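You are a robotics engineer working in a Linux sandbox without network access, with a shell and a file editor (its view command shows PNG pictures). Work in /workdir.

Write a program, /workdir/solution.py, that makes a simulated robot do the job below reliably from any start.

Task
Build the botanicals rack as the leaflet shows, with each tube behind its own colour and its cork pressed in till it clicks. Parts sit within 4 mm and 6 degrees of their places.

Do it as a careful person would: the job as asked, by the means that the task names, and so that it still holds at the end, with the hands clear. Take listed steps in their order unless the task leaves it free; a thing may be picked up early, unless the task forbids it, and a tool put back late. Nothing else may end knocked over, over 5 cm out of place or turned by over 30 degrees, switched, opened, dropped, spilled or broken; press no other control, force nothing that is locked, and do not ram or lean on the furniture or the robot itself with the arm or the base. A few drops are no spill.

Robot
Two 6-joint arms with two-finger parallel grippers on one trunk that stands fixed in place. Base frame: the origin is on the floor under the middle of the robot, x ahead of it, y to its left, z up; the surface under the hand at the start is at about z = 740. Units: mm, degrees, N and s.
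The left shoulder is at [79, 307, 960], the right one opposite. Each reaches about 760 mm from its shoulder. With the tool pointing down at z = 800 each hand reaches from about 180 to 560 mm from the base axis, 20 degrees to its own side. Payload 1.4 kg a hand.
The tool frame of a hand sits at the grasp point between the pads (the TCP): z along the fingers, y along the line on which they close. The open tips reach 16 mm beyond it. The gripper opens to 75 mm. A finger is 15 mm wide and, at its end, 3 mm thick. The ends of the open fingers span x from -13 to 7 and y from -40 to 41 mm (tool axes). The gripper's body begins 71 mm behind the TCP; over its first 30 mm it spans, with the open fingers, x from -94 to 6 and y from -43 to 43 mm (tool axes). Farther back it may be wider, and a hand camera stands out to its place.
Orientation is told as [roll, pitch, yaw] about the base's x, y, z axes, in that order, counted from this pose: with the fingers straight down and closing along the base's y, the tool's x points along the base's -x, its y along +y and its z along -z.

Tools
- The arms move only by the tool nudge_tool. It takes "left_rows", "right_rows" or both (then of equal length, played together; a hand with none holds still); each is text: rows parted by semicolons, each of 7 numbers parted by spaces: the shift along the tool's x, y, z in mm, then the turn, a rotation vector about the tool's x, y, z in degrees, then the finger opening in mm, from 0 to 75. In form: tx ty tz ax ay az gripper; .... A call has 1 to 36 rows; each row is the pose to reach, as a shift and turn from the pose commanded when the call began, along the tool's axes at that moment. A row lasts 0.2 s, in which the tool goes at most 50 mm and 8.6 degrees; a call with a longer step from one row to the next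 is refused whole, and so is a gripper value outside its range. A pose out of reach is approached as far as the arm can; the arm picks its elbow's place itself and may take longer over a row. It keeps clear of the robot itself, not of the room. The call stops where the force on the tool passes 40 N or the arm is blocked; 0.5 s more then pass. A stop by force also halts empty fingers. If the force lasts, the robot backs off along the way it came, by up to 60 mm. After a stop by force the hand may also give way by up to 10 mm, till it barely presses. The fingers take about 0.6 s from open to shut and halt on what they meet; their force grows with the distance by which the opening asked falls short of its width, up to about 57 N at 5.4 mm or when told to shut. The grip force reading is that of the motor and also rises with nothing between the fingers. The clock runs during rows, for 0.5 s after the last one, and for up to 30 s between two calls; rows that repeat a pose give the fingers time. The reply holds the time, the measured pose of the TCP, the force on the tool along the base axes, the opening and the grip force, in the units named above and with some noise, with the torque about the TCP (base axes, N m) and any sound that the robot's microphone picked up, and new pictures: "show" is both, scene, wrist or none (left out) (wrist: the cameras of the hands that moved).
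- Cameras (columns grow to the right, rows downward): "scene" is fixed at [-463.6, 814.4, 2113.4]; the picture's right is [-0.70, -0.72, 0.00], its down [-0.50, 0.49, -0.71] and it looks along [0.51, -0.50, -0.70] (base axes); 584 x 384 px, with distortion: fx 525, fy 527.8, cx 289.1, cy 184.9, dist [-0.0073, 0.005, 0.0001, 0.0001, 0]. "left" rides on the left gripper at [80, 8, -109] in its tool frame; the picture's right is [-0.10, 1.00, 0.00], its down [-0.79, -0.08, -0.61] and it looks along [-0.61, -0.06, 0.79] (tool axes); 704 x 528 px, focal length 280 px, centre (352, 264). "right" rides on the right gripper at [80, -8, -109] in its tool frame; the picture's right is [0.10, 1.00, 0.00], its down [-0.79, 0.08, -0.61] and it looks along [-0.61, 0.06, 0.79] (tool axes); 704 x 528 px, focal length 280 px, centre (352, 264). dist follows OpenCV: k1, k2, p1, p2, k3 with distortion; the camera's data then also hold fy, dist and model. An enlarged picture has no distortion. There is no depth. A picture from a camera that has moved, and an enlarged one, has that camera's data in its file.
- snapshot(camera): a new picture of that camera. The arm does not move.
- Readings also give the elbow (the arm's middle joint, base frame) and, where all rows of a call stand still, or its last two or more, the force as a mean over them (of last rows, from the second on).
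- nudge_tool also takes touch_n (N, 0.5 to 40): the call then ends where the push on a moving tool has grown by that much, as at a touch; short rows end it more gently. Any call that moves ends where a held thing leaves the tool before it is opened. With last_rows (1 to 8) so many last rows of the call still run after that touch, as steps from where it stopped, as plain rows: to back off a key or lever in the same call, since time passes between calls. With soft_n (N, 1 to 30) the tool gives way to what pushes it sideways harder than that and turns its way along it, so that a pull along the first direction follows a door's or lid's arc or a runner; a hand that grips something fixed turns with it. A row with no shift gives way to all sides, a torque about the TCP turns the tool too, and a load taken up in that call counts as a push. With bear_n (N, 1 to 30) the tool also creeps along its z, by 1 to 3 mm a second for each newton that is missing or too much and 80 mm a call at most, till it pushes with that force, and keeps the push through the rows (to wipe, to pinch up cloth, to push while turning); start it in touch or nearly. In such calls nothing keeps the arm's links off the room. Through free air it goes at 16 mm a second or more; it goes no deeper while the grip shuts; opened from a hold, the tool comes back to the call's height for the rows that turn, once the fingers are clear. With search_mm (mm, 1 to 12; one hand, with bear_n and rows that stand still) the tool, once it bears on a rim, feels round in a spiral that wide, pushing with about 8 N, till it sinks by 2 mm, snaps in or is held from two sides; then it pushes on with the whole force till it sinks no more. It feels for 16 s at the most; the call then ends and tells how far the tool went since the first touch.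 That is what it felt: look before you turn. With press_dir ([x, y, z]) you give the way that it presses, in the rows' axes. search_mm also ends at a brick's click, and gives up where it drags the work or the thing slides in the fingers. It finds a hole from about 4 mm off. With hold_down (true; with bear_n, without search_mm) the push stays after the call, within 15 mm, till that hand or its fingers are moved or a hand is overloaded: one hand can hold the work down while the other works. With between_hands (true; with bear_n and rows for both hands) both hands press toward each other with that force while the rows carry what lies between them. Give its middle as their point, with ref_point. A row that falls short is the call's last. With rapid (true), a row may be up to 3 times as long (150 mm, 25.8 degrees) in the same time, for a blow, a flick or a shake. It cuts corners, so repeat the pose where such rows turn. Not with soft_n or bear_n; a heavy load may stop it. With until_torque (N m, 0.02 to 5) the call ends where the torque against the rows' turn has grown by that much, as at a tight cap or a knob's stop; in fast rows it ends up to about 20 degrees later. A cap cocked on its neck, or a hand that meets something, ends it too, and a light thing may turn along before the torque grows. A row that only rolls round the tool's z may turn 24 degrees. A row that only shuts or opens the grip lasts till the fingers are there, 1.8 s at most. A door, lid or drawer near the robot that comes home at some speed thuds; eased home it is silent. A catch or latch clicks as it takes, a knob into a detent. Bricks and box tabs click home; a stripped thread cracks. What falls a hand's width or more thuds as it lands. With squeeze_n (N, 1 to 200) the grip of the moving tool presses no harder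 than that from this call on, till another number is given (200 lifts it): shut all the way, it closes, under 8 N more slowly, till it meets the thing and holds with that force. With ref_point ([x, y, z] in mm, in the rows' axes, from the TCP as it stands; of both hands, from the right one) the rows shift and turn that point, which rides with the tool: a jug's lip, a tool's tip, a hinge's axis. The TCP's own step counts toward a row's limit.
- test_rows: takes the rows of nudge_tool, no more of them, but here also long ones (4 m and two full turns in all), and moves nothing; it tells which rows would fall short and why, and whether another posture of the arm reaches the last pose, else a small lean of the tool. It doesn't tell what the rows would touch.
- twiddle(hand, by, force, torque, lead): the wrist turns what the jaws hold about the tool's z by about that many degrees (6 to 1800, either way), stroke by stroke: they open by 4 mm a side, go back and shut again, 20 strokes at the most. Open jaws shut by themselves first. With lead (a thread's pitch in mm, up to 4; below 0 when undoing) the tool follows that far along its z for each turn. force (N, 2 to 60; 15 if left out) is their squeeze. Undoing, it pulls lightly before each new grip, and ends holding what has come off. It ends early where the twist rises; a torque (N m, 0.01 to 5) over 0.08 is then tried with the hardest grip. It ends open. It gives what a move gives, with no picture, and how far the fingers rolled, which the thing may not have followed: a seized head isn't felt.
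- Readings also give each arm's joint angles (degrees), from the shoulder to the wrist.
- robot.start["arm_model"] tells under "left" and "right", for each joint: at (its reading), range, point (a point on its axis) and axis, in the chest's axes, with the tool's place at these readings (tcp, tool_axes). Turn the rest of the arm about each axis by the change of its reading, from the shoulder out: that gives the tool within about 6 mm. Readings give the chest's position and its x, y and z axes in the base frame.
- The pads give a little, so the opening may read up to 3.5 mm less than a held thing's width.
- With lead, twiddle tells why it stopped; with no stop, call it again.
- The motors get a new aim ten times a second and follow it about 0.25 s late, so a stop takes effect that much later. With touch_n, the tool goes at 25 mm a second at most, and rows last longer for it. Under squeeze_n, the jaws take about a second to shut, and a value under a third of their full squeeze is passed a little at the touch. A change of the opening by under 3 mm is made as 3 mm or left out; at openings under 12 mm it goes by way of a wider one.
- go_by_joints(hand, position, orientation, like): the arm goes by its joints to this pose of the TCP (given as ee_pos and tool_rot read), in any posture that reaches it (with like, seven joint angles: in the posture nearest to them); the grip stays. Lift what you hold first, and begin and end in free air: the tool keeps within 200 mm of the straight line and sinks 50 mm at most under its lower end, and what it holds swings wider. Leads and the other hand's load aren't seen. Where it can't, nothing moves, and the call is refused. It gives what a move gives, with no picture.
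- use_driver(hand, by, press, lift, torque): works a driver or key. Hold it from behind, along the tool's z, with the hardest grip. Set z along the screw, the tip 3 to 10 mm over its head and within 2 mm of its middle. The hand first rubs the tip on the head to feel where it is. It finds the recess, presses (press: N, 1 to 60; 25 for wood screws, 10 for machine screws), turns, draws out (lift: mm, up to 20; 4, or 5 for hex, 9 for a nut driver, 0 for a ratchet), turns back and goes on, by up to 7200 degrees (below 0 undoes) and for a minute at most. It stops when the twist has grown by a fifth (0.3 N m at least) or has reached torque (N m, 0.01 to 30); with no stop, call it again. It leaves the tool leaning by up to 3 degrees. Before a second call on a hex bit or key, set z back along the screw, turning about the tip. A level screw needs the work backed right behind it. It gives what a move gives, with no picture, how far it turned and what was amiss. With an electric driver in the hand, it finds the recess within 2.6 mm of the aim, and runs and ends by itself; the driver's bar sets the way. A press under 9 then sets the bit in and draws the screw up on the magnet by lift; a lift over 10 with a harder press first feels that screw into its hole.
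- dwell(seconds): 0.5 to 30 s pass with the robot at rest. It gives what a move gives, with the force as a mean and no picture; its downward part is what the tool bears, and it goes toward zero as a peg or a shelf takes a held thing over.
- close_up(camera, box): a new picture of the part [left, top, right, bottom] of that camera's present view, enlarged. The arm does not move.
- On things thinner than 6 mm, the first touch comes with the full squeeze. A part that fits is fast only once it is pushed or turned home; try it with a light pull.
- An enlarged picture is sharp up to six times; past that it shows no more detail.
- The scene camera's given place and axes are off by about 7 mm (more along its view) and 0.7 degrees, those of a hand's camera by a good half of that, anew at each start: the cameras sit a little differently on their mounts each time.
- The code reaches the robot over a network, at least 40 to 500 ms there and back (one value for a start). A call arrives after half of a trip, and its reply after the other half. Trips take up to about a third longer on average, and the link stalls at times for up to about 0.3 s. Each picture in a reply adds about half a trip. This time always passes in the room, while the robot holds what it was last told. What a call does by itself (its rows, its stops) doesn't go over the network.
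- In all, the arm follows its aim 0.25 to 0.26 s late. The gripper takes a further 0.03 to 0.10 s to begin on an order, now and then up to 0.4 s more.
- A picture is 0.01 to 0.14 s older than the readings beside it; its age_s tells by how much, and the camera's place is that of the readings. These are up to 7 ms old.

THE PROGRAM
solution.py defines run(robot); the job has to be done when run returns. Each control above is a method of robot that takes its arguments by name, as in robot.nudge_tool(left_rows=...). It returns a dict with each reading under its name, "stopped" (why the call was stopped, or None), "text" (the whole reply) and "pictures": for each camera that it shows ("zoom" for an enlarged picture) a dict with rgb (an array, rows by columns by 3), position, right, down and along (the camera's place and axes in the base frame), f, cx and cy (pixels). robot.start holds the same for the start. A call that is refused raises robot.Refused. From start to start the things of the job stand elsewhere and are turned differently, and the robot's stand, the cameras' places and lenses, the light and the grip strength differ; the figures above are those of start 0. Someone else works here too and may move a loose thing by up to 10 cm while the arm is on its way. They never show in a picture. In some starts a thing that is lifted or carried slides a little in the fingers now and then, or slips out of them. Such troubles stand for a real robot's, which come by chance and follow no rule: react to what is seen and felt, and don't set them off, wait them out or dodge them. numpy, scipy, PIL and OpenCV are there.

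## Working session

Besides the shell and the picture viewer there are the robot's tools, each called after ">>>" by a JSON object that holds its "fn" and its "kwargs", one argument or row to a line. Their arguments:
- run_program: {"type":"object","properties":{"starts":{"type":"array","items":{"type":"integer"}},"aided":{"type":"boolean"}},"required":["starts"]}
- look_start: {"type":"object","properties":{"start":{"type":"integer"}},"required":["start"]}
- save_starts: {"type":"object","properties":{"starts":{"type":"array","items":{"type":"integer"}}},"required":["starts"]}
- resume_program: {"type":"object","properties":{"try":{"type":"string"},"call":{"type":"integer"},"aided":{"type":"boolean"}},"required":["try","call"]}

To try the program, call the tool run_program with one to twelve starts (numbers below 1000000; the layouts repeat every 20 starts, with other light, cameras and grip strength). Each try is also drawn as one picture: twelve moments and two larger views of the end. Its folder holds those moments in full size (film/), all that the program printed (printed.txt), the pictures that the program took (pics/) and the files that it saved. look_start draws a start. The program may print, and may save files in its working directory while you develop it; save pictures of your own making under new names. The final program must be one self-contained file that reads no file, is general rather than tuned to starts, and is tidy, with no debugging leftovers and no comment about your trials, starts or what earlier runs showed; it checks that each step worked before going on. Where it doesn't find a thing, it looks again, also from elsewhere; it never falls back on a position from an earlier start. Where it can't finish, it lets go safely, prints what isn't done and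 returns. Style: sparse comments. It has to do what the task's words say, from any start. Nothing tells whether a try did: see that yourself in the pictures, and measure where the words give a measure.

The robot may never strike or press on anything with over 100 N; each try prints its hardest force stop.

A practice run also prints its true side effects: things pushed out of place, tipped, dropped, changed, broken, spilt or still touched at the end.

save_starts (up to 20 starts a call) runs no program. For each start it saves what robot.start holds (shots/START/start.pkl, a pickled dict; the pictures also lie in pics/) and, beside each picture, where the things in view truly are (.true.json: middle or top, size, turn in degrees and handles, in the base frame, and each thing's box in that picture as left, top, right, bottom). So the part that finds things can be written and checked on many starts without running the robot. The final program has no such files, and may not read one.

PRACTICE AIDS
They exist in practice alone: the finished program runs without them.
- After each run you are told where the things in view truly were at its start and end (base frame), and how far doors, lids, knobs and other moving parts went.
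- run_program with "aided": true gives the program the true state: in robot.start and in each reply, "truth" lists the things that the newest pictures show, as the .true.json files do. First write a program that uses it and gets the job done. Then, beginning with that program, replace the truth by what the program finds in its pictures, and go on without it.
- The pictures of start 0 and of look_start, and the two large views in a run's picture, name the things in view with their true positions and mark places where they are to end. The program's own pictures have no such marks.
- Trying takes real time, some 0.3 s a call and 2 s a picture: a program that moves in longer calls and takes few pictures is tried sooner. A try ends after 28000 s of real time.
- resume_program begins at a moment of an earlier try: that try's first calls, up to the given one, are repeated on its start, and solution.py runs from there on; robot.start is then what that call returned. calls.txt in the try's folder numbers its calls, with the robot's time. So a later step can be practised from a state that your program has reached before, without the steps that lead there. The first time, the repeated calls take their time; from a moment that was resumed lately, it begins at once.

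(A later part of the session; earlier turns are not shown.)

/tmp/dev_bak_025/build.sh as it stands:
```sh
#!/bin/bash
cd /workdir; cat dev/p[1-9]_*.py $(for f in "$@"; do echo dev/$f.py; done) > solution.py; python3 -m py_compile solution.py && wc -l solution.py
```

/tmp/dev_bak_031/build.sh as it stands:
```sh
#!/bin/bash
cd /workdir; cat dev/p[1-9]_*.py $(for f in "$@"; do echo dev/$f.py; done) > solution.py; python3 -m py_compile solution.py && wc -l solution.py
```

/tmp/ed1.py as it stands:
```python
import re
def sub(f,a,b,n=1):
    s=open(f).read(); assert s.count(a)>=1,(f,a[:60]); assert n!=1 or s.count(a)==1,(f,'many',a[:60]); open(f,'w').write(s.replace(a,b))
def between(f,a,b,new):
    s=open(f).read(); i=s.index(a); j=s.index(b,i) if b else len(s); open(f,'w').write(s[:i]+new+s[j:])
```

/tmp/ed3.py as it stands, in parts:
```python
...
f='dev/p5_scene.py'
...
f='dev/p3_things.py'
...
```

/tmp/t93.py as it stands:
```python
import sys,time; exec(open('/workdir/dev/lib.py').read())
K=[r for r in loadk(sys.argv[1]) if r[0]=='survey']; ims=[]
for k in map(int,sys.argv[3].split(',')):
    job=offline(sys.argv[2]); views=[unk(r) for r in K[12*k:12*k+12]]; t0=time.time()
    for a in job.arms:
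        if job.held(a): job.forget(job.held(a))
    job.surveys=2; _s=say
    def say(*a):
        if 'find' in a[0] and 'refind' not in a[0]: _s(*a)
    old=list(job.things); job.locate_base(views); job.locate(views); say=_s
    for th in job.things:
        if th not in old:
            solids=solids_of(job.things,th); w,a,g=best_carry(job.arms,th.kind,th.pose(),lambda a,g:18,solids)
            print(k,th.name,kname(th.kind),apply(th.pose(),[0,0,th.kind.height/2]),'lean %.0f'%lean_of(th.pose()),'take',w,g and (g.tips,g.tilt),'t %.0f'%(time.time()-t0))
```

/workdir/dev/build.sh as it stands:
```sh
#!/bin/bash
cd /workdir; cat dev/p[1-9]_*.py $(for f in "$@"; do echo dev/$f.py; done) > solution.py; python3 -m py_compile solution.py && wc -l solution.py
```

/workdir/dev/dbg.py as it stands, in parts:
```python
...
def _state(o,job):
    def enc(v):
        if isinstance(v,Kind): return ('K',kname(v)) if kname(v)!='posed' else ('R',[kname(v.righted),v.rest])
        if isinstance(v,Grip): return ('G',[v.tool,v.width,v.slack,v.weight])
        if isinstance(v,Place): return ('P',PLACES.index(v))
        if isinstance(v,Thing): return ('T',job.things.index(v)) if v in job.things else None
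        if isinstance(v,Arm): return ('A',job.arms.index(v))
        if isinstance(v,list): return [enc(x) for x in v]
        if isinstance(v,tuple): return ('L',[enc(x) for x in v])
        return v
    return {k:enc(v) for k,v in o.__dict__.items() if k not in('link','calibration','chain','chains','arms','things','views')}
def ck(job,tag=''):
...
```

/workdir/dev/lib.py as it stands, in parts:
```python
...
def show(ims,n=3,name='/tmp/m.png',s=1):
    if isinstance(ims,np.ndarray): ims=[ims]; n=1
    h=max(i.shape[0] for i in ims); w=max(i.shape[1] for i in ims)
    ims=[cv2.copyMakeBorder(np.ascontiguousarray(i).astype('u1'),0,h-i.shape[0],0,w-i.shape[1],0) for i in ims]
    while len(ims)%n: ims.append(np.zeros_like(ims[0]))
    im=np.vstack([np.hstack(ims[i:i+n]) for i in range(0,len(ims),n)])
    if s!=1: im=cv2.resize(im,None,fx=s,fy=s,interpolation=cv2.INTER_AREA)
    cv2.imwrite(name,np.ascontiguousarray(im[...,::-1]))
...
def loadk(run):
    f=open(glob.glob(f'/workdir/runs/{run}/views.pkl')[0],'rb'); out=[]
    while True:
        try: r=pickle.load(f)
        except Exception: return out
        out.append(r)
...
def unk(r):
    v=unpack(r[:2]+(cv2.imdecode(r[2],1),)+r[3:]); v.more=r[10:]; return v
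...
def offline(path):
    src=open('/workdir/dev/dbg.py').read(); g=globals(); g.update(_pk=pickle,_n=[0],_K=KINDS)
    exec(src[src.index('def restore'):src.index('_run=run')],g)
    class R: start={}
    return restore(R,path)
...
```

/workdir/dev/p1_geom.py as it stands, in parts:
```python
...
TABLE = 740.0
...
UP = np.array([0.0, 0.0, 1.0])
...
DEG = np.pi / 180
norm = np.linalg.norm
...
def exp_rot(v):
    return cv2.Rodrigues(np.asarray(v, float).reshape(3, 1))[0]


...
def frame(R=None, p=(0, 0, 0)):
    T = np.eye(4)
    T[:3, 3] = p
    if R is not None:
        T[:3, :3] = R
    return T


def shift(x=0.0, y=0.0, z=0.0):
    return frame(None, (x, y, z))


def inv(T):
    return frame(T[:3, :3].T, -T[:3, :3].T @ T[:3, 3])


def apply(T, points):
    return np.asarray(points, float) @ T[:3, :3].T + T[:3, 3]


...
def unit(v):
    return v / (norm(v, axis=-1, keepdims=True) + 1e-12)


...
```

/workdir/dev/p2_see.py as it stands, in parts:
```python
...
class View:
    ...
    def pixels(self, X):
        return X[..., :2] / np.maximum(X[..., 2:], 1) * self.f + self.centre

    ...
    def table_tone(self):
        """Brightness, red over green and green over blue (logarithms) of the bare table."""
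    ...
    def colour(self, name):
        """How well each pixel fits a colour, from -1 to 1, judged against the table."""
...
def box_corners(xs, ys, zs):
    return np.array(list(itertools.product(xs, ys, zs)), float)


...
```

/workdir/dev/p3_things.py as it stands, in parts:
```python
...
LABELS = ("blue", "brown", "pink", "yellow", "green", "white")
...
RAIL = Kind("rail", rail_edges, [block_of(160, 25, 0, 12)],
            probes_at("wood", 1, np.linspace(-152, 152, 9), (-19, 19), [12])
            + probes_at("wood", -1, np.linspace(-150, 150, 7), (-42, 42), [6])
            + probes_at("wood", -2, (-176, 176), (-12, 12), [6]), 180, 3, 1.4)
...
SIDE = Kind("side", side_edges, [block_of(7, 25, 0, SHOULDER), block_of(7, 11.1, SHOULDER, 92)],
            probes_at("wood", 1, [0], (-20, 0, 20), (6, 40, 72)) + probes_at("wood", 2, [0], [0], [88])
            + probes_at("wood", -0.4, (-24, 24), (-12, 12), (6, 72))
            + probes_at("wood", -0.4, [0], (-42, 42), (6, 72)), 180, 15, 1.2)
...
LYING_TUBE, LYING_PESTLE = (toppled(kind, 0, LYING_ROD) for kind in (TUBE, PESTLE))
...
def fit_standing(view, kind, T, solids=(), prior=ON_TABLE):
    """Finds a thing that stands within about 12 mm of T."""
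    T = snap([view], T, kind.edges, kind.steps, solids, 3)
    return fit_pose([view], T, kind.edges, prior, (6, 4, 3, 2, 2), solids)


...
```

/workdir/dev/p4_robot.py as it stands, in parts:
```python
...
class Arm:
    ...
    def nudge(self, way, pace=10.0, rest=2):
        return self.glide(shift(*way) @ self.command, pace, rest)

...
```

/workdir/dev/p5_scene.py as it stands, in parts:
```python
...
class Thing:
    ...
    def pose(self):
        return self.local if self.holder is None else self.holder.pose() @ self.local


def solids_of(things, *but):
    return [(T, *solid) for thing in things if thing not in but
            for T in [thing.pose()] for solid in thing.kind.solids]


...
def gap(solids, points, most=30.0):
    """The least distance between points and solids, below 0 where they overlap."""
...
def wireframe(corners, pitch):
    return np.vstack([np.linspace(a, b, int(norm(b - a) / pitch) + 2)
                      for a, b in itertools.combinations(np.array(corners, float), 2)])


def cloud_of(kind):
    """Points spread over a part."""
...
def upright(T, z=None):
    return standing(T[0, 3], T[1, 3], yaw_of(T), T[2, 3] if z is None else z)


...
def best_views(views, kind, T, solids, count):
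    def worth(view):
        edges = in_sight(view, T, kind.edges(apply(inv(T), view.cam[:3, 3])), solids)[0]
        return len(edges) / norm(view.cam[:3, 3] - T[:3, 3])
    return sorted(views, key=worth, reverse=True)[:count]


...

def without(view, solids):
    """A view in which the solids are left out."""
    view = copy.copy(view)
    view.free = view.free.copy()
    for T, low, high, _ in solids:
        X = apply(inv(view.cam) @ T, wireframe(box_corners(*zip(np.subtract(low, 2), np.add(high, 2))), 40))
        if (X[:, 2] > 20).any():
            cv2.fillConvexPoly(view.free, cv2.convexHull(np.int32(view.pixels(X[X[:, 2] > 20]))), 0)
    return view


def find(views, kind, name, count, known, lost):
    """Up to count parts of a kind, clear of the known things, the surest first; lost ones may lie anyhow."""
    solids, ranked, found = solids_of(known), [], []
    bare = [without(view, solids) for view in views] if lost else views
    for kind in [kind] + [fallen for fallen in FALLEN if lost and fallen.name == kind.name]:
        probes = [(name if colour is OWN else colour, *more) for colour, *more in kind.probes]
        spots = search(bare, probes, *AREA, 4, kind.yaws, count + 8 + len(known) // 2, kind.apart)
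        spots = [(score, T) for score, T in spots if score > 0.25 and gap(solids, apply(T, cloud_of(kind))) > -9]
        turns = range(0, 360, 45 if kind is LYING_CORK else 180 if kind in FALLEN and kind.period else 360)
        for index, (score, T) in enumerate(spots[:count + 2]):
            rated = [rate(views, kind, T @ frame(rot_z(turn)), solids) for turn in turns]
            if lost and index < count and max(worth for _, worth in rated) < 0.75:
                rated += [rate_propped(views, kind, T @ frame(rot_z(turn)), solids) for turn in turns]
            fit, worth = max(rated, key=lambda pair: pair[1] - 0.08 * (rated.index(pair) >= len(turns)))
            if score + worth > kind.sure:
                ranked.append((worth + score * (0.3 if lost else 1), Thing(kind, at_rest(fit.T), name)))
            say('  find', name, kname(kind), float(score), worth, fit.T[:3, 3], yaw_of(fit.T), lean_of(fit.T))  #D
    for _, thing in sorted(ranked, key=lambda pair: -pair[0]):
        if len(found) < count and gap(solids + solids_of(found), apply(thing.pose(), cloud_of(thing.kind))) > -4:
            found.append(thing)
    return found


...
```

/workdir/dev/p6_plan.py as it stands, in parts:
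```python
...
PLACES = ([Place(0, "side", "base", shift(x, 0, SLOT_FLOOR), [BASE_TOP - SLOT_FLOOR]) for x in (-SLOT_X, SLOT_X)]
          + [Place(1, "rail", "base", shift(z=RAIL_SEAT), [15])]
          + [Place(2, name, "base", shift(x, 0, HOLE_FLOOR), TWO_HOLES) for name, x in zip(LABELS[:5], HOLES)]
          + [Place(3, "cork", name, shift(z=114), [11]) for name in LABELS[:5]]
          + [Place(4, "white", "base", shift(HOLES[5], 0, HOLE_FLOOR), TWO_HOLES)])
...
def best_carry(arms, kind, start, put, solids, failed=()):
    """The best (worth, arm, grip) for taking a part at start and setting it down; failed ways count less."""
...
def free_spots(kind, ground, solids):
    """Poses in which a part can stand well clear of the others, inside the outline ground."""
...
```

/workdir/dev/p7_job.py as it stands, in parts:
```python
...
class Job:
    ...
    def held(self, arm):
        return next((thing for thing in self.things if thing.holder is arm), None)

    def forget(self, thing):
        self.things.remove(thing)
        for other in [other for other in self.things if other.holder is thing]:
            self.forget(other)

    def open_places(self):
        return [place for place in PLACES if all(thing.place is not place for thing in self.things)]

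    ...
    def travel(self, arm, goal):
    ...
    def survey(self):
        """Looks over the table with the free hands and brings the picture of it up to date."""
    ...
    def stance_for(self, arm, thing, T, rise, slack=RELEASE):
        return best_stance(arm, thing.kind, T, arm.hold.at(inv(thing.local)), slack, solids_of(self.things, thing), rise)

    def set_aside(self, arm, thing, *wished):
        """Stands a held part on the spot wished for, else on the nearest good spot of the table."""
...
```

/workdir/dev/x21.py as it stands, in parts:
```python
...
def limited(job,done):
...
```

```bash
cd /workdir; df -h . | tail -1; sed -n 23,35p dev/p2_see.py; cat > /tmp/e95.py <<'EOF'
exec(open('/tmp/ed1.py').read())
P5='/workdir/dev/p5_scene.py'
between(P5,'def without(','def find(views','''def without(view, solids):
    """A view in which the solids count little, and as bare table."""
    view, mask = copy.copy(view), np.zeros(view.free.shape, np.uint8)
    for T, low, high, _ in solids:
        X = apply(inv(view.cam) @ T, wireframe(box_corners(*zip(np.subtract(low, 2), np.add(high, 2))), 40))
        if (X[:, 2] > 20).any():
            cv2.fillConvexPoly(mask, cv2.convexHull(np.int32(view.pixels(X[X[:, 2] > 20]))), 1)
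    view.table, view.maps = view.table_tone(), {}
    view.tones = np.where(mask[..., None], view.table, view.tones)
    view.free = view.free * np.float32(1 - 0.85 * mask)
    return view


''')
EOF
python3 /tmp/e95.py; cat > dev/x22.py <<'EOF'

def print(*a): say('PRINT',*a)
def run(robot):
    job=Job(robot); rng=np.random.default_rng(int(abs(robot.start['left_ee_pos'][0])*100))
    for k in range(3):
        try: job.survey(); break
        except Trouble: pass
    ins=job.insert
    def insert(arm,thing,place):
        if thing.kind.righted or not job.tries_left: return job.set_aside(arm,thing)
        say('RECOVERED',thing.name)
        if thing.kind is RAIL or thing.kind is SIDE: ins(arm,thing,place)
        else: job.set_aside(arm,thing)
        raise Done
    job.insert=insert; _ck=ck
    for name in SCENES:
        globals()['ck']=_ck
        try:
            if name=='tube': name=LABELS[rng.integers(5)]
            job.next_places=lambda: [p for p in job.open_places() if p.name==name]
            loose=[t for t in job.things if t.name==name and not t.place and not t.kind.righted]
            w,arm,grip,th=max([(*best_carry(job.arms,t.kind,t.pose(),lambda a,g:18,solids_of(job.things,t)),t) for t in loose],key=lambda w:w[0]+rng.uniform(0,4))
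            say('SCENE',name); job.pick(arm,th,grip); T=th.pose(); a=rng.uniform(0,6.28); ax=np.array([np.cos(a),np.sin(a),0])
            if name=='rail':
                d=unit((job.base.pose()-T)[:3,3]*[1,1,0]); g=gap(solids_of([job.base]),apply(upright(T,TABLE),cloud_of(RAIL)),200)
                T=shift(*d*(g+rng.uniform(3,14)))@T
            elif name=='side':
                if rng.uniform()<.6:
                    B=job.base.pose(); T=frame(T[:3,:3],apply(B,[rng.uniform(-100,-20),rng.choice([-52,52]),36]))
                T=frame(exp_rot(ax*rng.uniform(15,25)*DEG)@T[:3,:3],T[:3,3])
            elif name=='cork': T=shift(z=25)@T@frame(exp_rot(inv(th.local)[:3,1]*-rng.uniform(35,60)*DEG))
            else:
                spots=free_spots(LYING_TUBE,job.ground,solids_of(job.things,th)); S=min(spots,key=lambda S:norm(S[:2,3]-[360,-200])+rng.uniform(0,120))
                T=shift(z=12)@job.stance_for(arm,th,S@shift(-55),55)[1]; job.travel(arm,shift(z=10)@T@inv(th.local))
                T=frame(exp_rot(S[:3,1]*22*DEG)@T[:3,:3],T[:3,3])
            try: job.travel(arm,T@inv(th.local))
            except Trouble as e: say('SETUP',e)
            arm.grip(75); arm.nudge(70*UP,20,8); job.forget(th); say('DROPPED',name)
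            keep_=[t for t in job.things if t.name==name and not t.place]; pk=job.pick
            def pick(arm,thing,grip):
                if thing in keep_ and norm(thing.pose()-was[keep_.index(thing)])<8: say('RECOVERED?' if sum(t.name==name for t in job.things)==sum(p.name==name for p in PLACES) and not any(t.kind.righted for t in job.things) else 'SKIPPED',name); raise Done
                pk(arm,thing,grip)
            was=[t.pose() for t in keep_]
            if name=='cork': job.pick=pick
            n=job.surveys; limited(job,lambda job:job.surveys>n+3); job.pick=pk
        except Exception:
            import traceback; say('SETUP FAILED',traceback.format_exc()[-200:])
            for arm in job.arms:
                if job.held(arm):
                    try: job.set_aside(arm,job.held(arm))
                    except Trouble: return
SCENES=['rail' if 0 else 'side','side','cork','tube','cork','white']
EOF
dev/build.sh dbg x21 x22;  python3 /tmp/t93.py 034_start111 runs/034_start111/ck228.pkl 0 | cut -c1-100 | grep -v "0\.[2-5]. 0\.[2-5]. "
```

```text
/dev/vda        252G  2.4G   79G   3% /
    def __init__(self, picture, hand, q, tool, width):
        self.rgb = picture["rgb"].astype(np.float32)
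        self.f = picture["f"]
        self.centre = np.array([picture["cx"], picture["cy"]]) - 0.5
        self.size = np.array(self.rgb.shape[1::-1])
        self.hand, self.q, self.tool, self.width = hand, q, tool, width
        self.cam = self.mount = self.free = None
        self.grey = self.rgb @ np.float32([0.35, 0.5, 0.15])
        soft = np.log(cv2.GaussianBlur(self.rgb, (0, 0), 0.9) + 4)
        self.tones = soft @ np.float32([[0.35, 1, 0], [0.5, -1, 1], [0.15, 0, -1]])
        self.warm = self.tones[..., 1] + self.tones[..., 2]
        self.table, self.maps = None, {}

2261 solution.py
  find side f0 0.78 0.96 [397.7  256.77 740.06] -8.34 0.28
  find side f0 0.55 0.75 [383.23 259.99 737.73] 171.40 0.24
  find cork cork 0.85 0.98 [385.2  166.01 739.49] 0.00 0.04
  find cork f2 0.88 0.57 [385.34 165.82 739.54] -83.84 0.02
  find cork f2 0.48 0.75 [ 187.22 -464.03  740.15] 88.99 0.01
  find cork f2 0.44 0.62 [ 194.15 -413.84  739.8 ] -99.76 0.01
  find cork f3 0.82 0.63 [389.4  165.64 740.32] -0.00 0.00
0 side f0 [397.7  256.77 747.  ] lean 0 take 22.167523824232386 (array([-12. ,   0. ,   4.5]), np.fl
0 cork cork [385.2  166.01 753.  ] lean 0 take 25.127326962482456 (array([ 0.,  0., 14.]), np.float6
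```

```bash
cd /workdir; cat > /tmp/t95.py <<'EOF'
exec(open('/workdir/dev/lib.py').read())
K=[r for r in loadk('034_start111') if r[0]=='survey'][:12]; job=offline('runs/034_start111/ck228.pkl')
print([(t.name,t.pose()[:2,3].round()) for t in job.things if t.name=='side'])
for a in job.arms:
    if job.held(a): job.forget(job.held(a))
V=[unk(r) for r in K]; solids=solids_of([t for t in job.things if t.name!='side']); ims=[]
for v in V[6:9]:
    w=without(v,solids); im=(255*(v.rgb/255)**.75); im[...,2]=np.where(w.colour('wood')>0,255,im[...,2]); ims.append(im*(0.5+0.5*w.free[...,None]))
show(ims,3,s=.6)
for t in job.things:
    if t.name=='side': print([ (round(f.good,2),f.count) for v in best_views(V,SIDE,t.pose(),solids,3) for f in [fit_standing(v,SIDE,t.pose(),solids)]])
EOF
python3 /tmp/t95.py
```

```text
[('side', array([ 519., -381.])), ('side', array([326., 287.]))]
[(np.float64(0.86), 153), (np.float64(0.86), 117), (np.float64(0.72), 128)]
```

View /tmp/m.png

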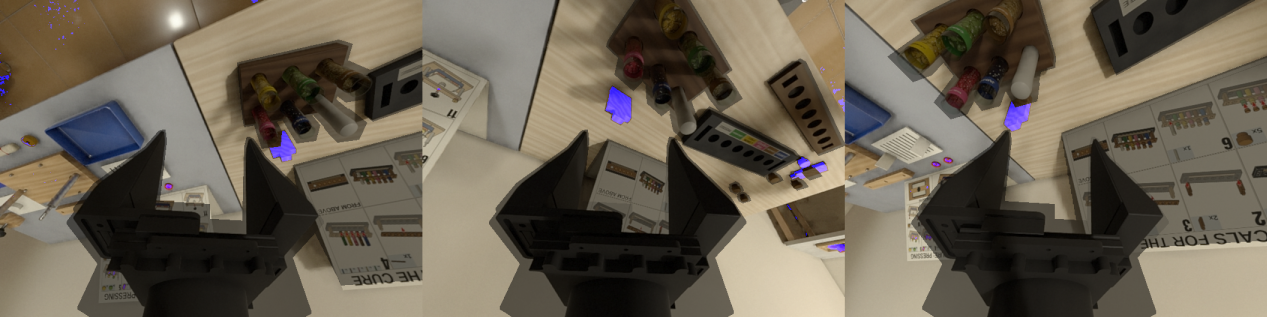

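>>> {"fn": "run_program", "kwargs": {
  "starts": [140,141,142,143,145,146,147],
  "aided": true
}}

```text
start 140: the program ran to its end; ended at 247 s after 134 calls; force stops 0; side effects: none; picture: runs/035_start140/film.png
truly, at the start (base frame, mm): slate rack base middle [469.0, -28.0, 752.0], turned -102.0 degrees; rack side middle [399.0, 212.0, 786.0], turned -101.0 degrees; rack side middle [338.0, 322.0, 786.0], turned -100.0 degrees; holed rail middle [324.0, -119.0, 746.0], turned 94.0 degrees; juniper tube middle [536.0, -380.0, 807.0], turned -111.0 degrees; coriander tube middle [499.0, -307.0, 807.0], turned -111.0 degrees; pink pepper tube middle [516.0, -431.0, 807.0], turned -111.0 degrees; lemon peel tube middle [460.0, -410.0, 807.0], turned -111.0 degrees; cardamom tube middle [479.0, -359.0, 807.0], turned -111.0 degrees; pestle middle [555.0, -328.0, 813.0], turned -111.0 degrees; cork middle [337.0, 188.0, 753.0], turned -62.0 degrees; cork middle [569.0, 173.0, 753.0], turned 175.0 degrees; cork middle [431.0, 274.0, 753.0], turned -100.0 degrees; cork middle [485.0, 176.0, 753.0], turned -85.0 degrees; cork middle [508.0, 226.0, 753.0], turned -76.0 degrees; curing dish middle [372.0, -785.0, 758.0], turned -90.0 degrees
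truly, at the end (base frame, mm): slate rack base middle [469.0, -28.0, 752.0], turned -102.0 degrees; rack side middle [388.0, 158.0, 747.0], turned -98.0 degrees; rack side middle [351.0, -37.0, 757.0], turned 3.0 degrees; holed rail middle [321.0, -117.0, 746.0], turned 93.0 degrees; juniper tube middle [536.0, -380.0, 807.0], turned -111.0 degrees; coriander tube middle [499.0, -307.0, 807.0], turned -111.0 degrees; pink pepper tube middle [516.0, -431.0, 807.0], turned -111.0 degrees; lemon peel tube middle [460.0, -410.0, 807.0], turned -111.0 degrees; cardamom tube middle [367.0, -306.0, 753.0], turned 143.0 degrees; pestle middle [441.0, -348.0, 753.0], turned -19.0 degrees; cork middle [337.0, 188.0, 753.0], turned -62.0 degrees; cork middle [546.0, 176.0, 754.0], turned -101.0 degrees; cork middle [428.0, 274.0, 753.0], turned -100.0 degrees; cork middle [485.0, 176.0, 753.0], turned -85.0 degrees; cork middle [508.0, 226.0, 753.0], turned -76.0 degrees; filling block middle [508.0, -369.0, 758.0], turned -111.0 degrees

start 141: the program ran to its end; ended at 279 s after 149 calls; force stops 0; side effects: none; picture: runs/035_start141/film.png
truly, at the start (base frame, mm): slate rack base middle [406.0, -49.0, 752.0], turned -96.0 degrees; rack side middle [323.0, 171.0, 786.0], turned -79.0 degrees; rack side middle [325.0, 299.0, 786.0], turned -63.0 degrees; holed rail middle [278.0, -20.0, 746.0], turned -92.0 degrees; juniper tube middle [459.0, -361.0, 807.0], turned -102.0 degrees; coriander tube middle [412.0, -295.0, 807.0], turned -102.0 degrees; pink pepper tube middle [448.0, -415.0, 807.0], turned -102.0 degrees; lemon peel tube middle [389.0, -402.0, 807.0], turned -102.0 degrees; cardamom tube middle [401.0, -348.0, 807.0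], turned -102.0 degrees; pestle middle [471.0, -307.0, 813.0], turned -102.0 degrees; cork middle [421.0, 175.0, 753.0], turned -99.0 degrees; cork middle [344.0, 225.0, 753.0], turned -81.0 degrees; cork middle [487.0, 331.0, 753.0], turned 104.0 degrees; cork middle [470.0, 166.0, 753.0], turned -98.0 degrees; cork middle [559.0, 265.0, 753.0], turned -75.0 degrees; filling block middle [430.0, -355.0, 758.0], turned -102.0 degrees
truly, at the end (base frame, mm): slate rack base middle [406.0, -49.0, 752.0], turned -96.0 degrees; rack side middle [246.0, 137.0, 756.0], turned -2.0 degrees; rack side middle [322.0, 299.0, 786.0], turned -63.0 degrees; holed rail middle [278.0, -20.0, 746.0], turned -92.0 degrees; juniper tube middle [459.0, -361.0, 807.0], turned -102.0 degrees; coriander tube middle [352.0, -262.0, 802.0], turned -91.0 degrees; pink pepper tube middle [448.0, -415.0, 807.0], turned -102.0 degrees; lemon peel tube middle [389.0, -402.0, 807.0], turned -102.0 degrees; cardamom tube middle [401.0, -348.0, 807.0], turned -102.0 degrees; pestle middle [530.0, -352.0, 808.0], turned -110.0 degrees; cork middle [419.0, 175.0, 753.0], turned -100.0 degrees; cork middle [344.0, 225.0, 753.0], turned -81.0 degrees; cork middle [487.0, 331.0, 753.0], turned 104.0 degrees; cork middle [447.0, 192.0, 754.0], turned -70.0 degrees; cork middle [559.0, 265.0, 753.0], turned -75.0 degrees; filling block middle [430.0, -355.0, 758.0], turned -102.0 degrees

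start 142: the program ran to its end; ended at 256 s after 137 calls; force stops 0; side effects: spice side0 on the floor; picture: runs/035_start142/film.png
truly, at the start (base frame, mm): slate rack base middle [478.0, 29.0, 752.0], turned 71.0 degrees; rack side middle [315.0, 246.0, 786.0], turned -109.0 degrees; rack side middle [361.0, 323.0, 786.0], turned -79.0 degrees; holed rail middle [322.0, -136.0, 746.0], turned -93.0 degrees; juniper tube middle [546.0, -268.0, 807.0], turned -109.0 degrees; coriander tube middle [507.0, -197.0, 807.0], turned -109.0 degrees; pink pepper tube middle [527.0, -320.0, 807.0], turned -109.0 degrees; lemon peel tube middle [471.0, -300.0, 807.0], turned -109.0 degrees; cardamom tube middle [489.0, -248.0, 807.0], turned -109.0 degrees; pestle middle [564.0, -217.0, 813.0], turned -109.0 degrees; cork middle [435.0, 241.0, 753.0], turned -91.0 degrees; cork middle [445.0, 298.0, 753.0], turned -75.0 degrees; cork middle [459.0, 423.0, 753.0], turned 177.0 degrees; cork middle [575.0, 306.0, 753.0], turned -56.0 degrees; cork middle [522.0, 286.0, 753.0], turned -110.0 degrees; curing dish middle [372.0, -735.0, 758.0], turned -90.0 degrees
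truly, at the end (base frame, mm): slate rack base middle [478.0, 29.0, 752.0], turned 71.0 degrees; rack side middle [488.0, 17.0, 771.0], turned -17.0 degrees; holed rail middle [322.0, -136.0, 746.0], turned -93.0 degrees; juniper tube middle [363.0, -173.0, 753.0], turned -3.0 degrees; coriander tube middle [507.0, -197.0, 807.0], turned -109.0 degrees; pink pepper tube middle [527.0, -320.0, 807.0], turned -109.0 degrees; lemon peel tube middle [471.0, -300.0, 807.0], turned -109.0 degrees; cardamom tube middle [489.0, -248.0, 807.0], turned -109.0 degrees; pestle middle [442.0, -220.0, 753.0], turned -32.0 degrees; cork middle [433.0, 241.0, 753.0], turned -90.0 degrees; cork middle [445.0, 298.0, 753.0], turned -75.0 degrees; cork middle [459.0, 423.0, 753.0], turned 177.0 degrees; cork middle [532.0, 310.0, 753.0], turned -120.0 degrees; cork middle [522.0, 285.0, 753.0], turned -109.0 degrees; filling block middle [517.0, -258.0, 758.0], turned -109.0 degrees

start 143: the program ran to its end; ended at 258 s after 126 calls; force stops 0; side effects: none; picture: runs/035_start143/film.png
truly, at the start (base frame, mm): slate rack base middle [424.0, -121.0, 752.0], turned 89.0 degrees; rack side middle [235.0, 138.0, 786.0], turned -94.0 degrees; rack side middle [248.0, 189.0, 786.0], turned -95.0 degrees; holed rail middle [273.0, -135.0, 746.0], turned 71.0 degrees; juniper tube middle [479.0, -459.0, 807.0], turned -84.0 degrees; coriander tube middle [413.0, -411.0, 807.0], turned -84.0 degrees; pink pepper tube middle [484.0, -514.0, 807.0], turned -84.0 degrees; lemon peel tube middle [424.0, -520.0, 807.0], turned -84.0 degrees; cardamom tube middle [419.0, -465.0, 807.0], turned -84.0 degrees; pestle middle [473.0, -405.0, 813.0], turned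 -84.0 degrees; cork middle [301.0, 73.0, 753.0], turned -150.0 degrees; cork middle [358.0, 104.0, 753.0], turned -114.0 degrees; cork middle [322.0, 236.0, 753.0], turned -92.0 degrees; cork middle [531.0, 114.0, 753.0], turned -105.0 degrees; cork middle [425.0, 181.0, 753.0], turned -89.0 degrees; filling block middle [449.0, -462.0, 758.0], turned -84.0 degrees
truly, at the end (base frame, mm): slate rack base middle [424.0, -121.0, 752.0], turned 89.0 degrees; rack side middle [497.0, -200.0, 759.0], turned 179.0 degrees; rack side middle [247.0, 191.0, 786.0], turned -95.0 degrees; holed rail middle [273.0, -135.0, 746.0], turned 71.0 degrees; juniper tube middle [479.0, -459.0, 807.0], turned -84.0 degrees; coriander tube middle [413.0, -411.0, 807.0], turned -84.0 degrees; pink pepper tube middle [484.0, -514.0, 807.0], turned -84.0 degrees; lemon peel tube middle [371.0, -361.0, 753.0], turned 3.0 degrees; cardamom tube middle [419.0, -465.0, 807.0], turned -84.0 degrees; pestle middle [298.0, -252.0, 753.0], turned -21.0 degrees; cork middle [292.0, 133.0, 753.0], turned -134.0 degrees; cork middle [358.0, 104.0, 753.0], turned -114.0 degrees; cork middle [322.0, 236.0, 753.0], turned -92.0 degrees; cork middle [531.0, 114.0, 753.0], turned -105.0 degrees; cork middle [425.0, 182.0, 753.0], turned -89.0 degrees; filling block middle [449.0, -462.0, 758.0], turned -84.0 degrees

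start 145: the program ran to its end; ended at 294 s after 148 calls; force stops 0; side effects: none; picture: runs/035_start145/film.png
truly, at the start (base frame, mm): slate rack base middle [465.0, 38.0, 752.0], turned -84.0 degrees; rack side middle [412.0, 266.0, 786.0], turned -88.0 degrees; rack side middle [316.0, 324.0, 786.0], turned -83.0 degrees; holed rail middle [326.0, 18.0, 746.0], turned -80.0 degrees; juniper tube middle [430.0, -278.0, 807.0], turned -99.0 degrees; coriander tube middle [380.0, -214.0, 807.0], turned -99.0 degrees; pink pepper tube middle [421.0, -332.0, 807.0], turned -99.0 degrees; lemon peel tube middle [362.0, -322.0, 807.0], turned -99.0 degrees; cardamom tube middle [371.0, -268.0, 807.0], turned -99.0 degrees; pestle middle [439.0, -223.0, 813.0], turned -99.0 degrees; cork middle [470.0, 236.0, 753.0], turned -84.0 degrees; cork middle [576.0, 238.0, 753.0], turned -77.0 degrees; cork middle [497.0, 383.0, 753.0], turned -97.0 degrees; cork middle [613.0, 155.0, 753.0], turned -103.0 degrees; cork middle [523.0, 275.0, 753.0], turned -58.0 degrees; filling block middle [401.0, -273.0, 758.0], turned -99.0 degrees
truly, at the end (base frame, mm): slate rack base middle [465.0, 38.0, 752.0], turned -84.0 degrees; rack side middle [603.0, 133.0, 765.0], turned -80.0 degrees; rack side middle [369.0, 136.0, 758.0], turned -174.0 degrees; holed rail middle [324.0, 18.0, 746.0], turned -79.0 degrees; juniper tube middle [430.0, -278.0, 807.0], turned -99.0 degrees; coriander tube middle [540.0, -274.0, 752.0], turned -5.0 degrees; pink pepper tube middle [421.0, -332.0, 807.0], turned -99.0 degrees; lemon peel tube middle [362.0, -322.0, 807.0], turned -99.0 degrees; cardamom tube middle [371.0, -268.0, 807.0], turned -99.0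 degrees; pestle middle [505.0, -304.0, 753.0], turned 168.0 degrees; cork middle [469.0, 237.0, 753.0], turned -84.0 degrees; cork middle [576.0, 238.0, 753.0], turned -77.0 degrees; cork middle [497.0, 383.0, 753.0], turned -97.0 degrees; cork middle [471.0, 274.0, 753.0], turned -122.0 degrees; filling block middle [401.0, -273.0, 758.0], turned -99.0 degrees; leaflet middle [661.0, -103.0, 873.0], turned -94.0 degrees

start 146: the program ran to its end; ended at 254 s after 135 calls; force stops 0; side effects: none; picture: runs/035_start146/film.png
truly, at the start (base frame, mm): slate rack base middle [494.0, -12.0, 752.0], turned -122.0 degrees; rack side middle [357.0, 220.0, 786.0], turned -79.0 degrees; rack side middle [404.0, 295.0, 786.0], turned -66.0 degrees; holed rail middle [322.0, 11.0, 746.0], turned 92.0 degrees; juniper tube middle [447.0, -360.0, 807.0], turned -91.0 degrees; coriander tube middle [389.0, -304.0, 807.0], turned -91.0 degrees; pink pepper tube middle [446.0, -415.0, 807.0], turned -91.0 degrees; lemon peel tube middle [386.0, -414.0, 807.0], turned -91.0 degrees; cardamom tube middle [387.0, -359.0, 807.0], turned -91.0 degrees; pestle middle [449.0, -305.0, 813.0], turned -91.0 degrees; cork middle [428.0, 194.0, 753.0], turned -99.0 degrees; cork middle [476.0, 227.0, 753.0], turned -95.0 degrees; cork middle [600.0, 361.0, 753.0], turned -42.0 degrees; cork middle [566.0, 218.0, 753.0], turned -91.0 degrees; cork middle [544.0, 337.0, 753.0], turned -95.0 degrees; filling block middle [417.0, -359.0, 758.0], turned -91.0 degrees
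truly, at the end (base frame, mm): slate rack base middle [494.0, -12.0, 752.0], turned -122.0 degrees; rack side middle [345.0, 274.0, 747.0], turned -56.0 degrees; rack side middle [349.0, 263.0, 761.0], turned 175.0 degrees; holed rail middle [322.0, 11.0, 746.0], turned 91.0 degrees; juniper tube middle [447.0, -360.0, 807.0], turned -91.0 degrees; coriander tube middle [440.0, -217.0, 753.0], turned -89.0 degrees; pink pepper tube middle [446.0, -415.0, 807.0], turned -91.0 degrees; lemon peel tube middle [386.0, -414.0, 807.0], turned -91.0 degrees; cardamom tube middle [387.0, -359.0, 807.0], turned -91.0 degrees; pestle middle [366.0, -168.0, 753.0], turned 85.0 degrees; cork middle [428.0, 194.0, 753.0], turned -99.0 degrees; cork middle [476.0, 227.0, 753.0], turned -95.0 degrees; cork middle [600.0, 361.0, 753.0], turned -42.0 degrees; cork middle [513.0, 227.0, 753.0], turned -109.0 degrees; cork middle [490.0, 337.0, 753.0], turned -84.0 degrees; filling block middle [417.0, -359.0, 758.0], turned -91.0 degrees

start 147: the program ran to its end; ended at 279 s after 131 calls; force stops 0; side effects: none; picture: runs/035_start147/film.png
truly, at the start (base frame, mm): slate rack base middle [366.0, -41.0, 752.0], turned -95.0 degrees; rack side middle [253.0, 161.0, 786.0], turned -108.0 degrees; rack side middle [305.0, 266.0, 786.0], turned -67.0 degrees; holed rail middle [231.0, -35.0, 746.0], turned -94.0 degrees; juniper tube middle [360.0, -322.0, 807.0], turned -54.0 degrees; coriander tube middle [279.0, -312.0, 807.0], turned -54.0 degrees; pink pepper tube middle [392.0, -367.0, 807.0], turned -54.0 degrees; lemon peel tube middle [343.0, -402.0, 807.0], turned -54.0 degrees; cardamom tube middle [311.0, -357.0, 807.0], turned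 -54.0 degrees; pestle middle [327.0, -277.0, 813.0], turned -54.0 degrees; cork middle [319.0, 210.0, 753.0], turned -85.0 degrees; cork middle [401.0, 174.0, 753.0], turned -107.0 degrees; cork middle [376.0, 345.0, 753.0], turned -109.0 degrees; cork middle [481.0, 259.0, 753.0], turned 129.0 degrees; cork middle [316.0, 155.0, 753.0], turned -96.0 degrees; filling block middle [335.0, -339.0, 758.0], turned -54.0 degrees
truly, at the end (base frame, mm): slate rack base middle [366.0, -41.0, 752.0], turned -95.0 degrees; rack side middle [250.0, 162.0, 786.0], turned -105.0 degrees; rack side middle [468.0, 113.0, 747.0], turned -97.0 degrees; holed rail middle [231.0, -35.0, 746.0], turned -94.0 degrees; juniper tube middle [359.0, -322.0, 807.0], turned -54.0 degrees; coriander tube middle [278.0, -313.0, 807.0], turned -54.0 degrees; pink pepper tube middle [392.0, -367.0, 807.0], turned -54.0 degrees; lemon peel tube middle [343.0, -402.0, 807.0], turned -54.0 degrees; cardamom tube middle [429.0, -192.0, 752.0], turned 142.0 degrees; pestle middle [381.0, -285.0, 753.0], turned -144.0 degrees; cork middle [318.0, 211.0, 753.0], turned -85.0 degrees; cork middle [401.0, 174.0, 753.0], turned -107.0 degrees; cork middle [375.0, 344.0, 753.0], turned -109.0 degrees; cork middle [481.0, 259.0, 753.0], turned 129.0 degrees; cork middle [316.0, 155.0, 753.0], turned -96.0 degrees; filling block middle [335.0, -340.0, 758.0], turned -54.0 degrees
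```

```bash
cd /workdir; grep -A6 "DROPPED" runs/035_start140/log.txt | head -12 | cut -c1-200
```

```text
DROPPED side
Traceback (most recent call last):
  File "solution.py", line 2202, in limited
    try: job.build()
         ~~~~~~~~~^^
  File "solution.py", line 2069, in build
    ck(self, unsure)  #D
--
DROPPED side
Traceback (most recent call last):
  File "solution.py", line 2202, in limited
    try: job.build()
```

```bash
cd /workdir; python3 - <<'EOF'
exec(open('/tmp/ed1.py').read())
sub('dev/dbg.py',"'things','views')}","'things','views') and not callable(v)}")
EOF
dev/build.sh dbg x21 x22; grep -h -A3 "SETUP" runs/035_start14*/log.txt | grep -v "^ #" | cut -c1-150 | head; grep -h -A14 "DROPPED" runs/035_start140/log.txt | grep Error | head -2
```

```text
2261 solution.py
SETUP no clear way for the hand
   TRUE cork [428.0 274.0 753.0] -100.00 [740.0, 766.0]
   SLIP cork [4.8 -3.9 -39.1] z 792.07 w 75.00
--
SETUP no clear way for the hand
   TRUE rack side [322.0 299.0 786.0] -63.00 [740.0, 832.0]
   SLIP side [8.7 12.6 -37.7] z 823.74 w 75.00
--
SETUP FAILED )
      ~~~~~~~~~~~^~~~~~~~~~~~~~~~~~~~~~~~~~~~~~~~~~~~~~~~~~
AttributeError: Can't get local object 'run.<locals>.insert'
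AttributeError: Can't get local object 'run.<locals>.insert'
```

>>> {"fn": "run_program", "kwargs": {
  "starts": [140,141,142,143,145,146],
  "aided": true
}}

```text
start 140: the program ran to its end; ended at 1482 s after 688 calls; force stops 0; side effects: none; picture: runs/036_start140/film.png
truly, at the start (base frame, mm): slate rack base middle [469.0, -28.0, 752.0], turned -102.0 degrees; rack side middle [399.0, 212.0, 786.0], turned -101.0 degrees; rack side middle [338.0, 322.0, 786.0], turned -100.0 degrees; holed rail middle [324.0, -119.0, 746.0], turned 94.0 degrees; juniper tube middle [536.0, -380.0, 807.0], turned -111.0 degrees; coriander tube middle [499.0, -307.0, 807.0], turned -111.0 degrees; pink pepper tube middle [516.0, -431.0, 807.0], turned -111.0 degrees; lemon peel tube middle [460.0, -410.0, 807.0], turned -111.0 degrees; cardamom tube middle [479.0, -359.0, 807.0], turned -111.0 degrees; pestle middle [555.0, -328.0, 813.0], turned -111.0 degrees; cork middle [337.0, 188.0, 753.0], turned -62.0 degrees; cork middle [569.0, 173.0, 753.0], turned 175.0 degrees; cork middle [431.0, 274.0, 753.0], turned -100.0 degrees; cork middle [485.0, 176.0, 753.0], turned -85.0 degrees; cork middle [508.0, 226.0, 753.0], turned -76.0 degrees; curing dish middle [372.0, -785.0, 758.0], turned -90.0 degrees
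truly, at the end (base frame, mm): slate rack base middle [469.0, -28.0, 752.0], turned -102.0 degrees; rack side middle [439.0, -164.0, 796.0], turned 78.0 degrees; rack side middle [360.0, -42.0, 754.0], turned 4.0 degrees; holed rail middle [324.0, -119.0, 746.0], turned 94.0 degrees; juniper tube middle [535.0, -380.0, 807.0], turned -111.0 degrees; coriander tube middle [499.0, -307.0, 807.0], turned -111.0 degrees; pink pepper tube middle [516.0, -431.0, 807.0], turned -111.0 degrees; lemon peel tube middle [460.0, -410.0, 807.0], turned -111.0 degrees; cardamom tube middle [492.0, 274.0, 802.0], turned 53.0 degrees; pestle middle [390.0, -324.0, 808.0], turned -177.0 degrees; cork middle [337.0, 188.0, 753.0], turned -62.0 degrees; cork middle [569.0, 173.0, 753.0], turned 175.0 degrees; cork middle [428.0, 274.0, 753.0], turned -100.0 degrees; cork middle [483.0, 176.0, 753.0], turned -85.0 degrees; cork middle [508.0, 226.0, 753.0], turned -76.0 degrees; filling block middle [507.0, -369.0, 758.0], turned -111.0 degrees

start 141: the program ran to its end; ended at 1259 s after 602 calls; force stops 0; side effects: none; picture: runs/036_start141/film.png
truly, at the start (base frame, mm): slate rack base middle [406.0, -49.0, 752.0], turned -96.0 degrees; rack side middle [323.0, 171.0, 786.0], turned -79.0 degrees; rack side middle [325.0, 299.0, 786.0], turned -63.0 degrees; holed rail middle [278.0, -20.0, 746.0], turned -92.0 degrees; juniper tube middle [459.0, -361.0, 807.0], turned -102.0 degrees; coriander tube middle [412.0, -295.0, 807.0], turned -102.0 degrees; pink pepper tube middle [448.0, -415.0, 807.0], turned -102.0 degrees; lemon peel tube middle [389.0, -402.0, 807.0], turned -102.0 degrees; cardamom tube middle [401.0, -348.0, 807.0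], turned -102.0 degrees; pestle middle [471.0, -307.0, 813.0], turned -102.0 degrees; cork middle [421.0, 175.0, 753.0], turned -99.0 degrees; cork middle [344.0, 225.0, 753.0], turned -81.0 degrees; cork middle [487.0, 331.0, 753.0], turned 104.0 degrees; cork middle [470.0, 166.0, 753.0], turned -98.0 degrees; cork middle [559.0, 265.0, 753.0], turned -75.0 degrees; filling block middle [430.0, -355.0, 758.0], turned -102.0 degrees
truly, at the end (base frame, mm): slate rack base middle [406.0, -49.0, 752.0], turned -96.0 degrees; rack side middle [258.0, 126.0, 759.0], turned -53.0 degrees; rack side middle [421.0, 90.0, 796.0], turned -96.0 degrees; holed rail middle [278.0, -20.0, 746.0], turned -92.0 degrees; juniper tube middle [459.0, -361.0, 807.0], turned -102.0 degrees; coriander tube middle [412.0, -295.0, 807.0], turned -102.0 degrees; pink pepper tube middle [448.0, -415.0, 807.0], turned -102.0 degrees; lemon peel tube middle [321.0, -292.0, 802.0], turned -150.0 degrees; cardamom tube middle [401.0, -348.0, 807.0], turned -102.0 degrees; pestle middle [527.0, -351.0, 808.0], turned -110.0 degrees; cork middle [421.0, 175.0, 753.0], turned -99.0 degrees; cork middle [351.0, 215.0, 753.0], turned -82.0 degrees; cork middle [482.0, 331.0, 753.0], turned 103.0 degrees; cork middle [470.0, 166.0, 753.0], turned -98.0 degrees; cork middle [559.0, 265.0, 753.0], turned -75.0 degrees; filling block middle [430.0, -355.0, 758.0], turned -102.0 degrees

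start 142: the program ran to its end; ended at 683 s after 318 calls; force stops 0; side effects: none; picture: runs/036_start142/film.png
truly, at the start (base frame, mm): slate rack base middle [478.0, 29.0, 752.0], turned 71.0 degrees; rack side middle [315.0, 246.0, 786.0], turned -109.0 degrees; rack side middle [361.0, 323.0, 786.0], turned -79.0 degrees; holed rail middle [322.0, -136.0, 746.0], turned -93.0 degrees; juniper tube middle [546.0, -268.0, 807.0], turned -109.0 degrees; coriander tube middle [507.0, -197.0, 807.0], turned -109.0 degrees; pink pepper tube middle [527.0, -320.0, 807.0], turned -109.0 degrees; lemon peel tube middle [471.0, -300.0, 807.0], turned -109.0 degrees; cardamom tube middle [489.0, -248.0, 807.0], turned -109.0 degrees; pestle middle [564.0, -217.0, 813.0], turned -109.0 degrees; cork middle [435.0, 241.0, 753.0], turned -91.0 degrees; cork middle [445.0, 298.0, 753.0], turned -75.0 degrees; cork middle [459.0, 423.0, 753.0], turned 177.0 degrees; cork middle [575.0, 306.0, 753.0], turned -56.0 degrees; cork middle [522.0, 286.0, 753.0], turned -110.0 degrees; curing dish middle [372.0, -735.0, 758.0], turned -90.0 degrees
truly, at the end (base frame, mm): slate rack base middle [478.0, 29.0, 752.0], turned 71.0 degrees; rack side middle [522.0, 162.0, 796.0], turned -109.0 degrees; rack side middle [485.0, 14.0, 771.0], turned 18.0 degrees; holed rail middle [322.0, -136.0, 746.0], turned -93.0 degrees; juniper tube middle [410.0, -249.0, 753.0], turned -18.0 degrees; coriander tube middle [507.0, -197.0, 807.0], turned -109.0 degrees; pink pepper tube middle [527.0, -320.0, 807.0], turned -109.0 degrees; lemon peel tube middle [471.0, -300.0, 807.0], turned -109.0 degrees; cardamom tube middle [489.0, -248.0, 807.0],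 turned -109.0 degrees; pestle middle [532.0, -109.0, 808.0], turned -100.0 degrees; cork middle [435.0, 241.0, 753.0], turned -91.0 degrees; cork middle [476.0, 340.0, 753.0], turned -24.0 degrees; cork middle [459.0, 423.0, 753.0], turned 177.0 degrees; cork middle [575.0, 306.0, 753.0], turned -56.0 degrees; cork middle [522.0, 286.0, 753.0], turned -110.0 degrees; filling block middle [517.0, -258.0, 758.0], turned -109.0 degrees

start 143: the program ran to its end; ended at 1659 s after 756 calls; force stops 1, the hardest at 40 N; side effects: none; picture: runs/036_start143/film.png
truly, at the start (base frame, mm): slate rack base middle [424.0, -121.0, 752.0], turned 89.0 degrees; rack side middle [235.0, 138.0, 786.0], turned -94.0 degrees; rack side middle [248.0, 189.0, 786.0], turned -95.0 degrees; holed rail middle [273.0, -135.0, 746.0], turned 71.0 degrees; juniper tube middle [479.0, -459.0, 807.0], turned -84.0 degrees; coriander tube middle [413.0, -411.0, 807.0], turned -84.0 degrees; pink pepper tube middle [484.0, -514.0, 807.0], turned -84.0 degrees; lemon peel tube middle [424.0, -520.0, 807.0], turned -84.0 degrees; cardamom tube middle [419.0, -465.0, 807.0], turned -84.0 degrees; pestle middle [473.0, -405.0, 813.0], turned -84.0 degrees; cork middle [301.0, 73.0, 753.0], turned -150.0 degrees; cork middle [358.0, 104.0, 753.0], turned -114.0 degrees; cork middle [322.0, 236.0, 753.0], turned -92.0 degrees; cork middle [531.0, 114.0, 753.0], turned -105.0 degrees; cork middle [425.0, 181.0, 753.0], turned -89.0 degrees; filling block middle [449.0, -462.0, 758.0], turned -84.0 degrees
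truly, at the end (base frame, mm): slate rack base middle [424.0, -121.0, 752.0], turned 89.0 degrees; rack side middle [420.0, -260.0, 796.0], turned -91.0 degrees; rack side middle [427.0, 19.0, 796.0], turned 89.0 degrees; holed rail middle [271.0, -135.0, 746.0], turned 70.0 degrees; juniper tube middle [333.0, -292.0, 752.0], turned 164.0 degrees; coriander tube middle [413.0, -411.0, 807.0], turned -84.0 degrees; pink pepper tube middle [484.0, -514.0, 807.0], turned -84.0 degrees; lemon peel tube middle [424.0, -520.0, 807.0], turned -84.0 degrees; cardamom tube middle [419.0, -465.0, 807.0], turned -84.0 degrees; pestle middle [437.0, 95.0, 808.0], turned 22.0 degrees; cork middle [301.0, 73.0, 753.0], turned -150.0 degrees; cork middle [353.0, 108.0, 753.0], turned -114.0 degrees; cork middle [531.0, 114.0, 753.0], turned -105.0 degrees; cork middle [451.0, 266.0, 753.0], turned -106.0 degrees; filling block middle [449.0, -462.0, 758.0], turned -84.0 degrees; leaflet middle [622.0, -136.0, 873.0], turned -92.0 degrees

start 145: the program ran to its end; ended at 1748 s after 766 calls; force stops 0; side effects: none; picture: runs/036_start145/film.png
truly, at the start (base frame, mm): slate rack base middle [465.0, 38.0, 752.0], turned -84.0 degrees; rack side middle [412.0, 266.0, 786.0], turned -88.0 degrees; rack side middle [316.0, 324.0, 786.0], turned -83.0 degrees; holed rail middle [326.0, 18.0, 746.0], turned -80.0 degrees; juniper tube middle [430.0, -278.0, 807.0], turned -99.0 degrees; coriander tube middle [380.0, -214.0, 807.0], turned -99.0 degrees; pink pepper tube middle [421.0, -332.0, 807.0], turned -99.0 degrees; lemon peel tube middle [362.0, -322.0, 807.0], turned -99.0 degrees; cardamom tube middle [371.0, -268.0, 807.0], turned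 -99.0 degrees; pestle middle [439.0, -223.0, 813.0], turned -99.0 degrees; cork middle [470.0, 236.0, 753.0], turned -84.0 degrees; cork middle [576.0, 238.0, 753.0], turned -77.0 degrees; cork middle [497.0, 383.0, 753.0], turned -97.0 degrees; cork middle [613.0, 155.0, 753.0], turned -103.0 degrees; cork middle [523.0, 275.0, 753.0], turned -58.0 degrees; filling block middle [401.0, -273.0, 758.0], turned -99.0 degrees
truly, at the end (base frame, mm): slate rack base middle [465.0, 38.0, 752.0], turned -84.0 degrees; rack side middle [478.0, -102.0, 796.0], turned -84.0 degrees; rack side middle [375.0, 137.0, 747.0], turned -79.0 degrees; holed rail middle [324.0, 18.0, 746.0], turned -79.0 degrees; juniper tube middle [430.0, -278.0, 807.0], turned -99.0 degrees; coriander tube middle [380.0, -214.0, 807.0], turned -99.0 degrees; pink pepper tube middle [421.0, -332.0, 807.0], turned -99.0 degrees; lemon peel tube middle [362.0, -322.0, 807.0], turned -99.0 degrees; cardamom tube middle [526.0, -169.0, 802.0], turned -44.0 degrees; pestle middle [475.0, -308.0, 752.0], turned -20.0 degrees; cork middle [470.0, 236.0, 753.0], turned -84.0 degrees; cork middle [450.0, 359.0, 753.0], turned -65.0 degrees; cork middle [836.0, 316.0, 754.0], turned 178.0 degrees; cork middle [523.0, 275.0, 753.0], turned -58.0 degrees; filling block middle [401.0, -273.0, 758.0], turned -99.0 degrees; leaflet middle [661.0, -104.0, 873.0], turned -94.0 degrees

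start 146: the program ran to its end; ended at 1675 s after 785 calls; force stops 0; side effects: none; picture: runs/036_start146/film.png
truly, at the start (base frame, mm): slate rack base middle [494.0, -12.0, 752.0], turned -122.0 degrees; rack side middle [357.0, 220.0, 786.0], turned -79.0 degrees; rack side middle [404.0, 295.0, 786.0], turned -66.0 degrees; holed rail middle [322.0, 11.0, 746.0], turned 92.0 degrees; juniper tube middle [447.0, -360.0, 807.0], turned -91.0 degrees; coriander tube middle [389.0, -304.0, 807.0], turned -91.0 degrees; pink pepper tube middle [446.0, -415.0, 807.0], turned -91.0 degrees; lemon peel tube middle [386.0, -414.0, 807.0], turned -91.0 degrees; cardamom tube middle [387.0, -359.0, 807.0], turned -91.0 degrees; pestle middle [449.0, -305.0, 813.0], turned -91.0 degrees; cork middle [428.0, 194.0, 753.0], turned -99.0 degrees; cork middle [476.0, 227.0, 753.0], turned -95.0 degrees; cork middle [600.0, 361.0, 753.0], turned -42.0 degrees; cork middle [566.0, 218.0, 753.0], turned -91.0 degrees; cork middle [544.0, 337.0, 753.0], turned -95.0 degrees; filling block middle [417.0, -359.0, 758.0], turned -91.0 degrees
truly, at the end (base frame, mm): slate rack base middle [493.0, -12.0, 752.0], turned -122.0 degrees; rack side middle [419.0, -131.0, 796.0], turned -122.0 degrees; rack side middle [568.0, 107.0, 796.0], turned 58.0 degrees; holed rail middle [322.0, 11.0, 746.0], turned 92.0 degrees; juniper tube middle [447.0, -360.0, 807.0], turned -91.0 degrees; coriander tube middle [398.0, -192.0, 753.0], turned 90.0 degrees; pink pepper tube middle [446.0, -415.0, 807.0], turned -91.0 degrees; lemon peel tube middle [386.0, -414.0, 807.0], turned -92.0 degrees; cardamom tube middle [387.0, -359.0, 807.0], turned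 -91.0 degrees; pestle middle [435.0, -263.0, 753.0], turned 88.0 degrees; cork middle [411.0, 191.0, 753.0], turned -88.0 degrees; cork middle [476.0, 227.0, 753.0], turned -95.0 degrees; cork middle [600.0, 361.0, 753.0], turned -42.0 degrees; cork middle [566.0, 218.0, 753.0], turned -91.0 degrees; cork middle [411.0, 311.0, 753.0], turned -43.0 degrees; filling block middle [417.0, -360.0, 758.0], turned -91.0 degrees
```

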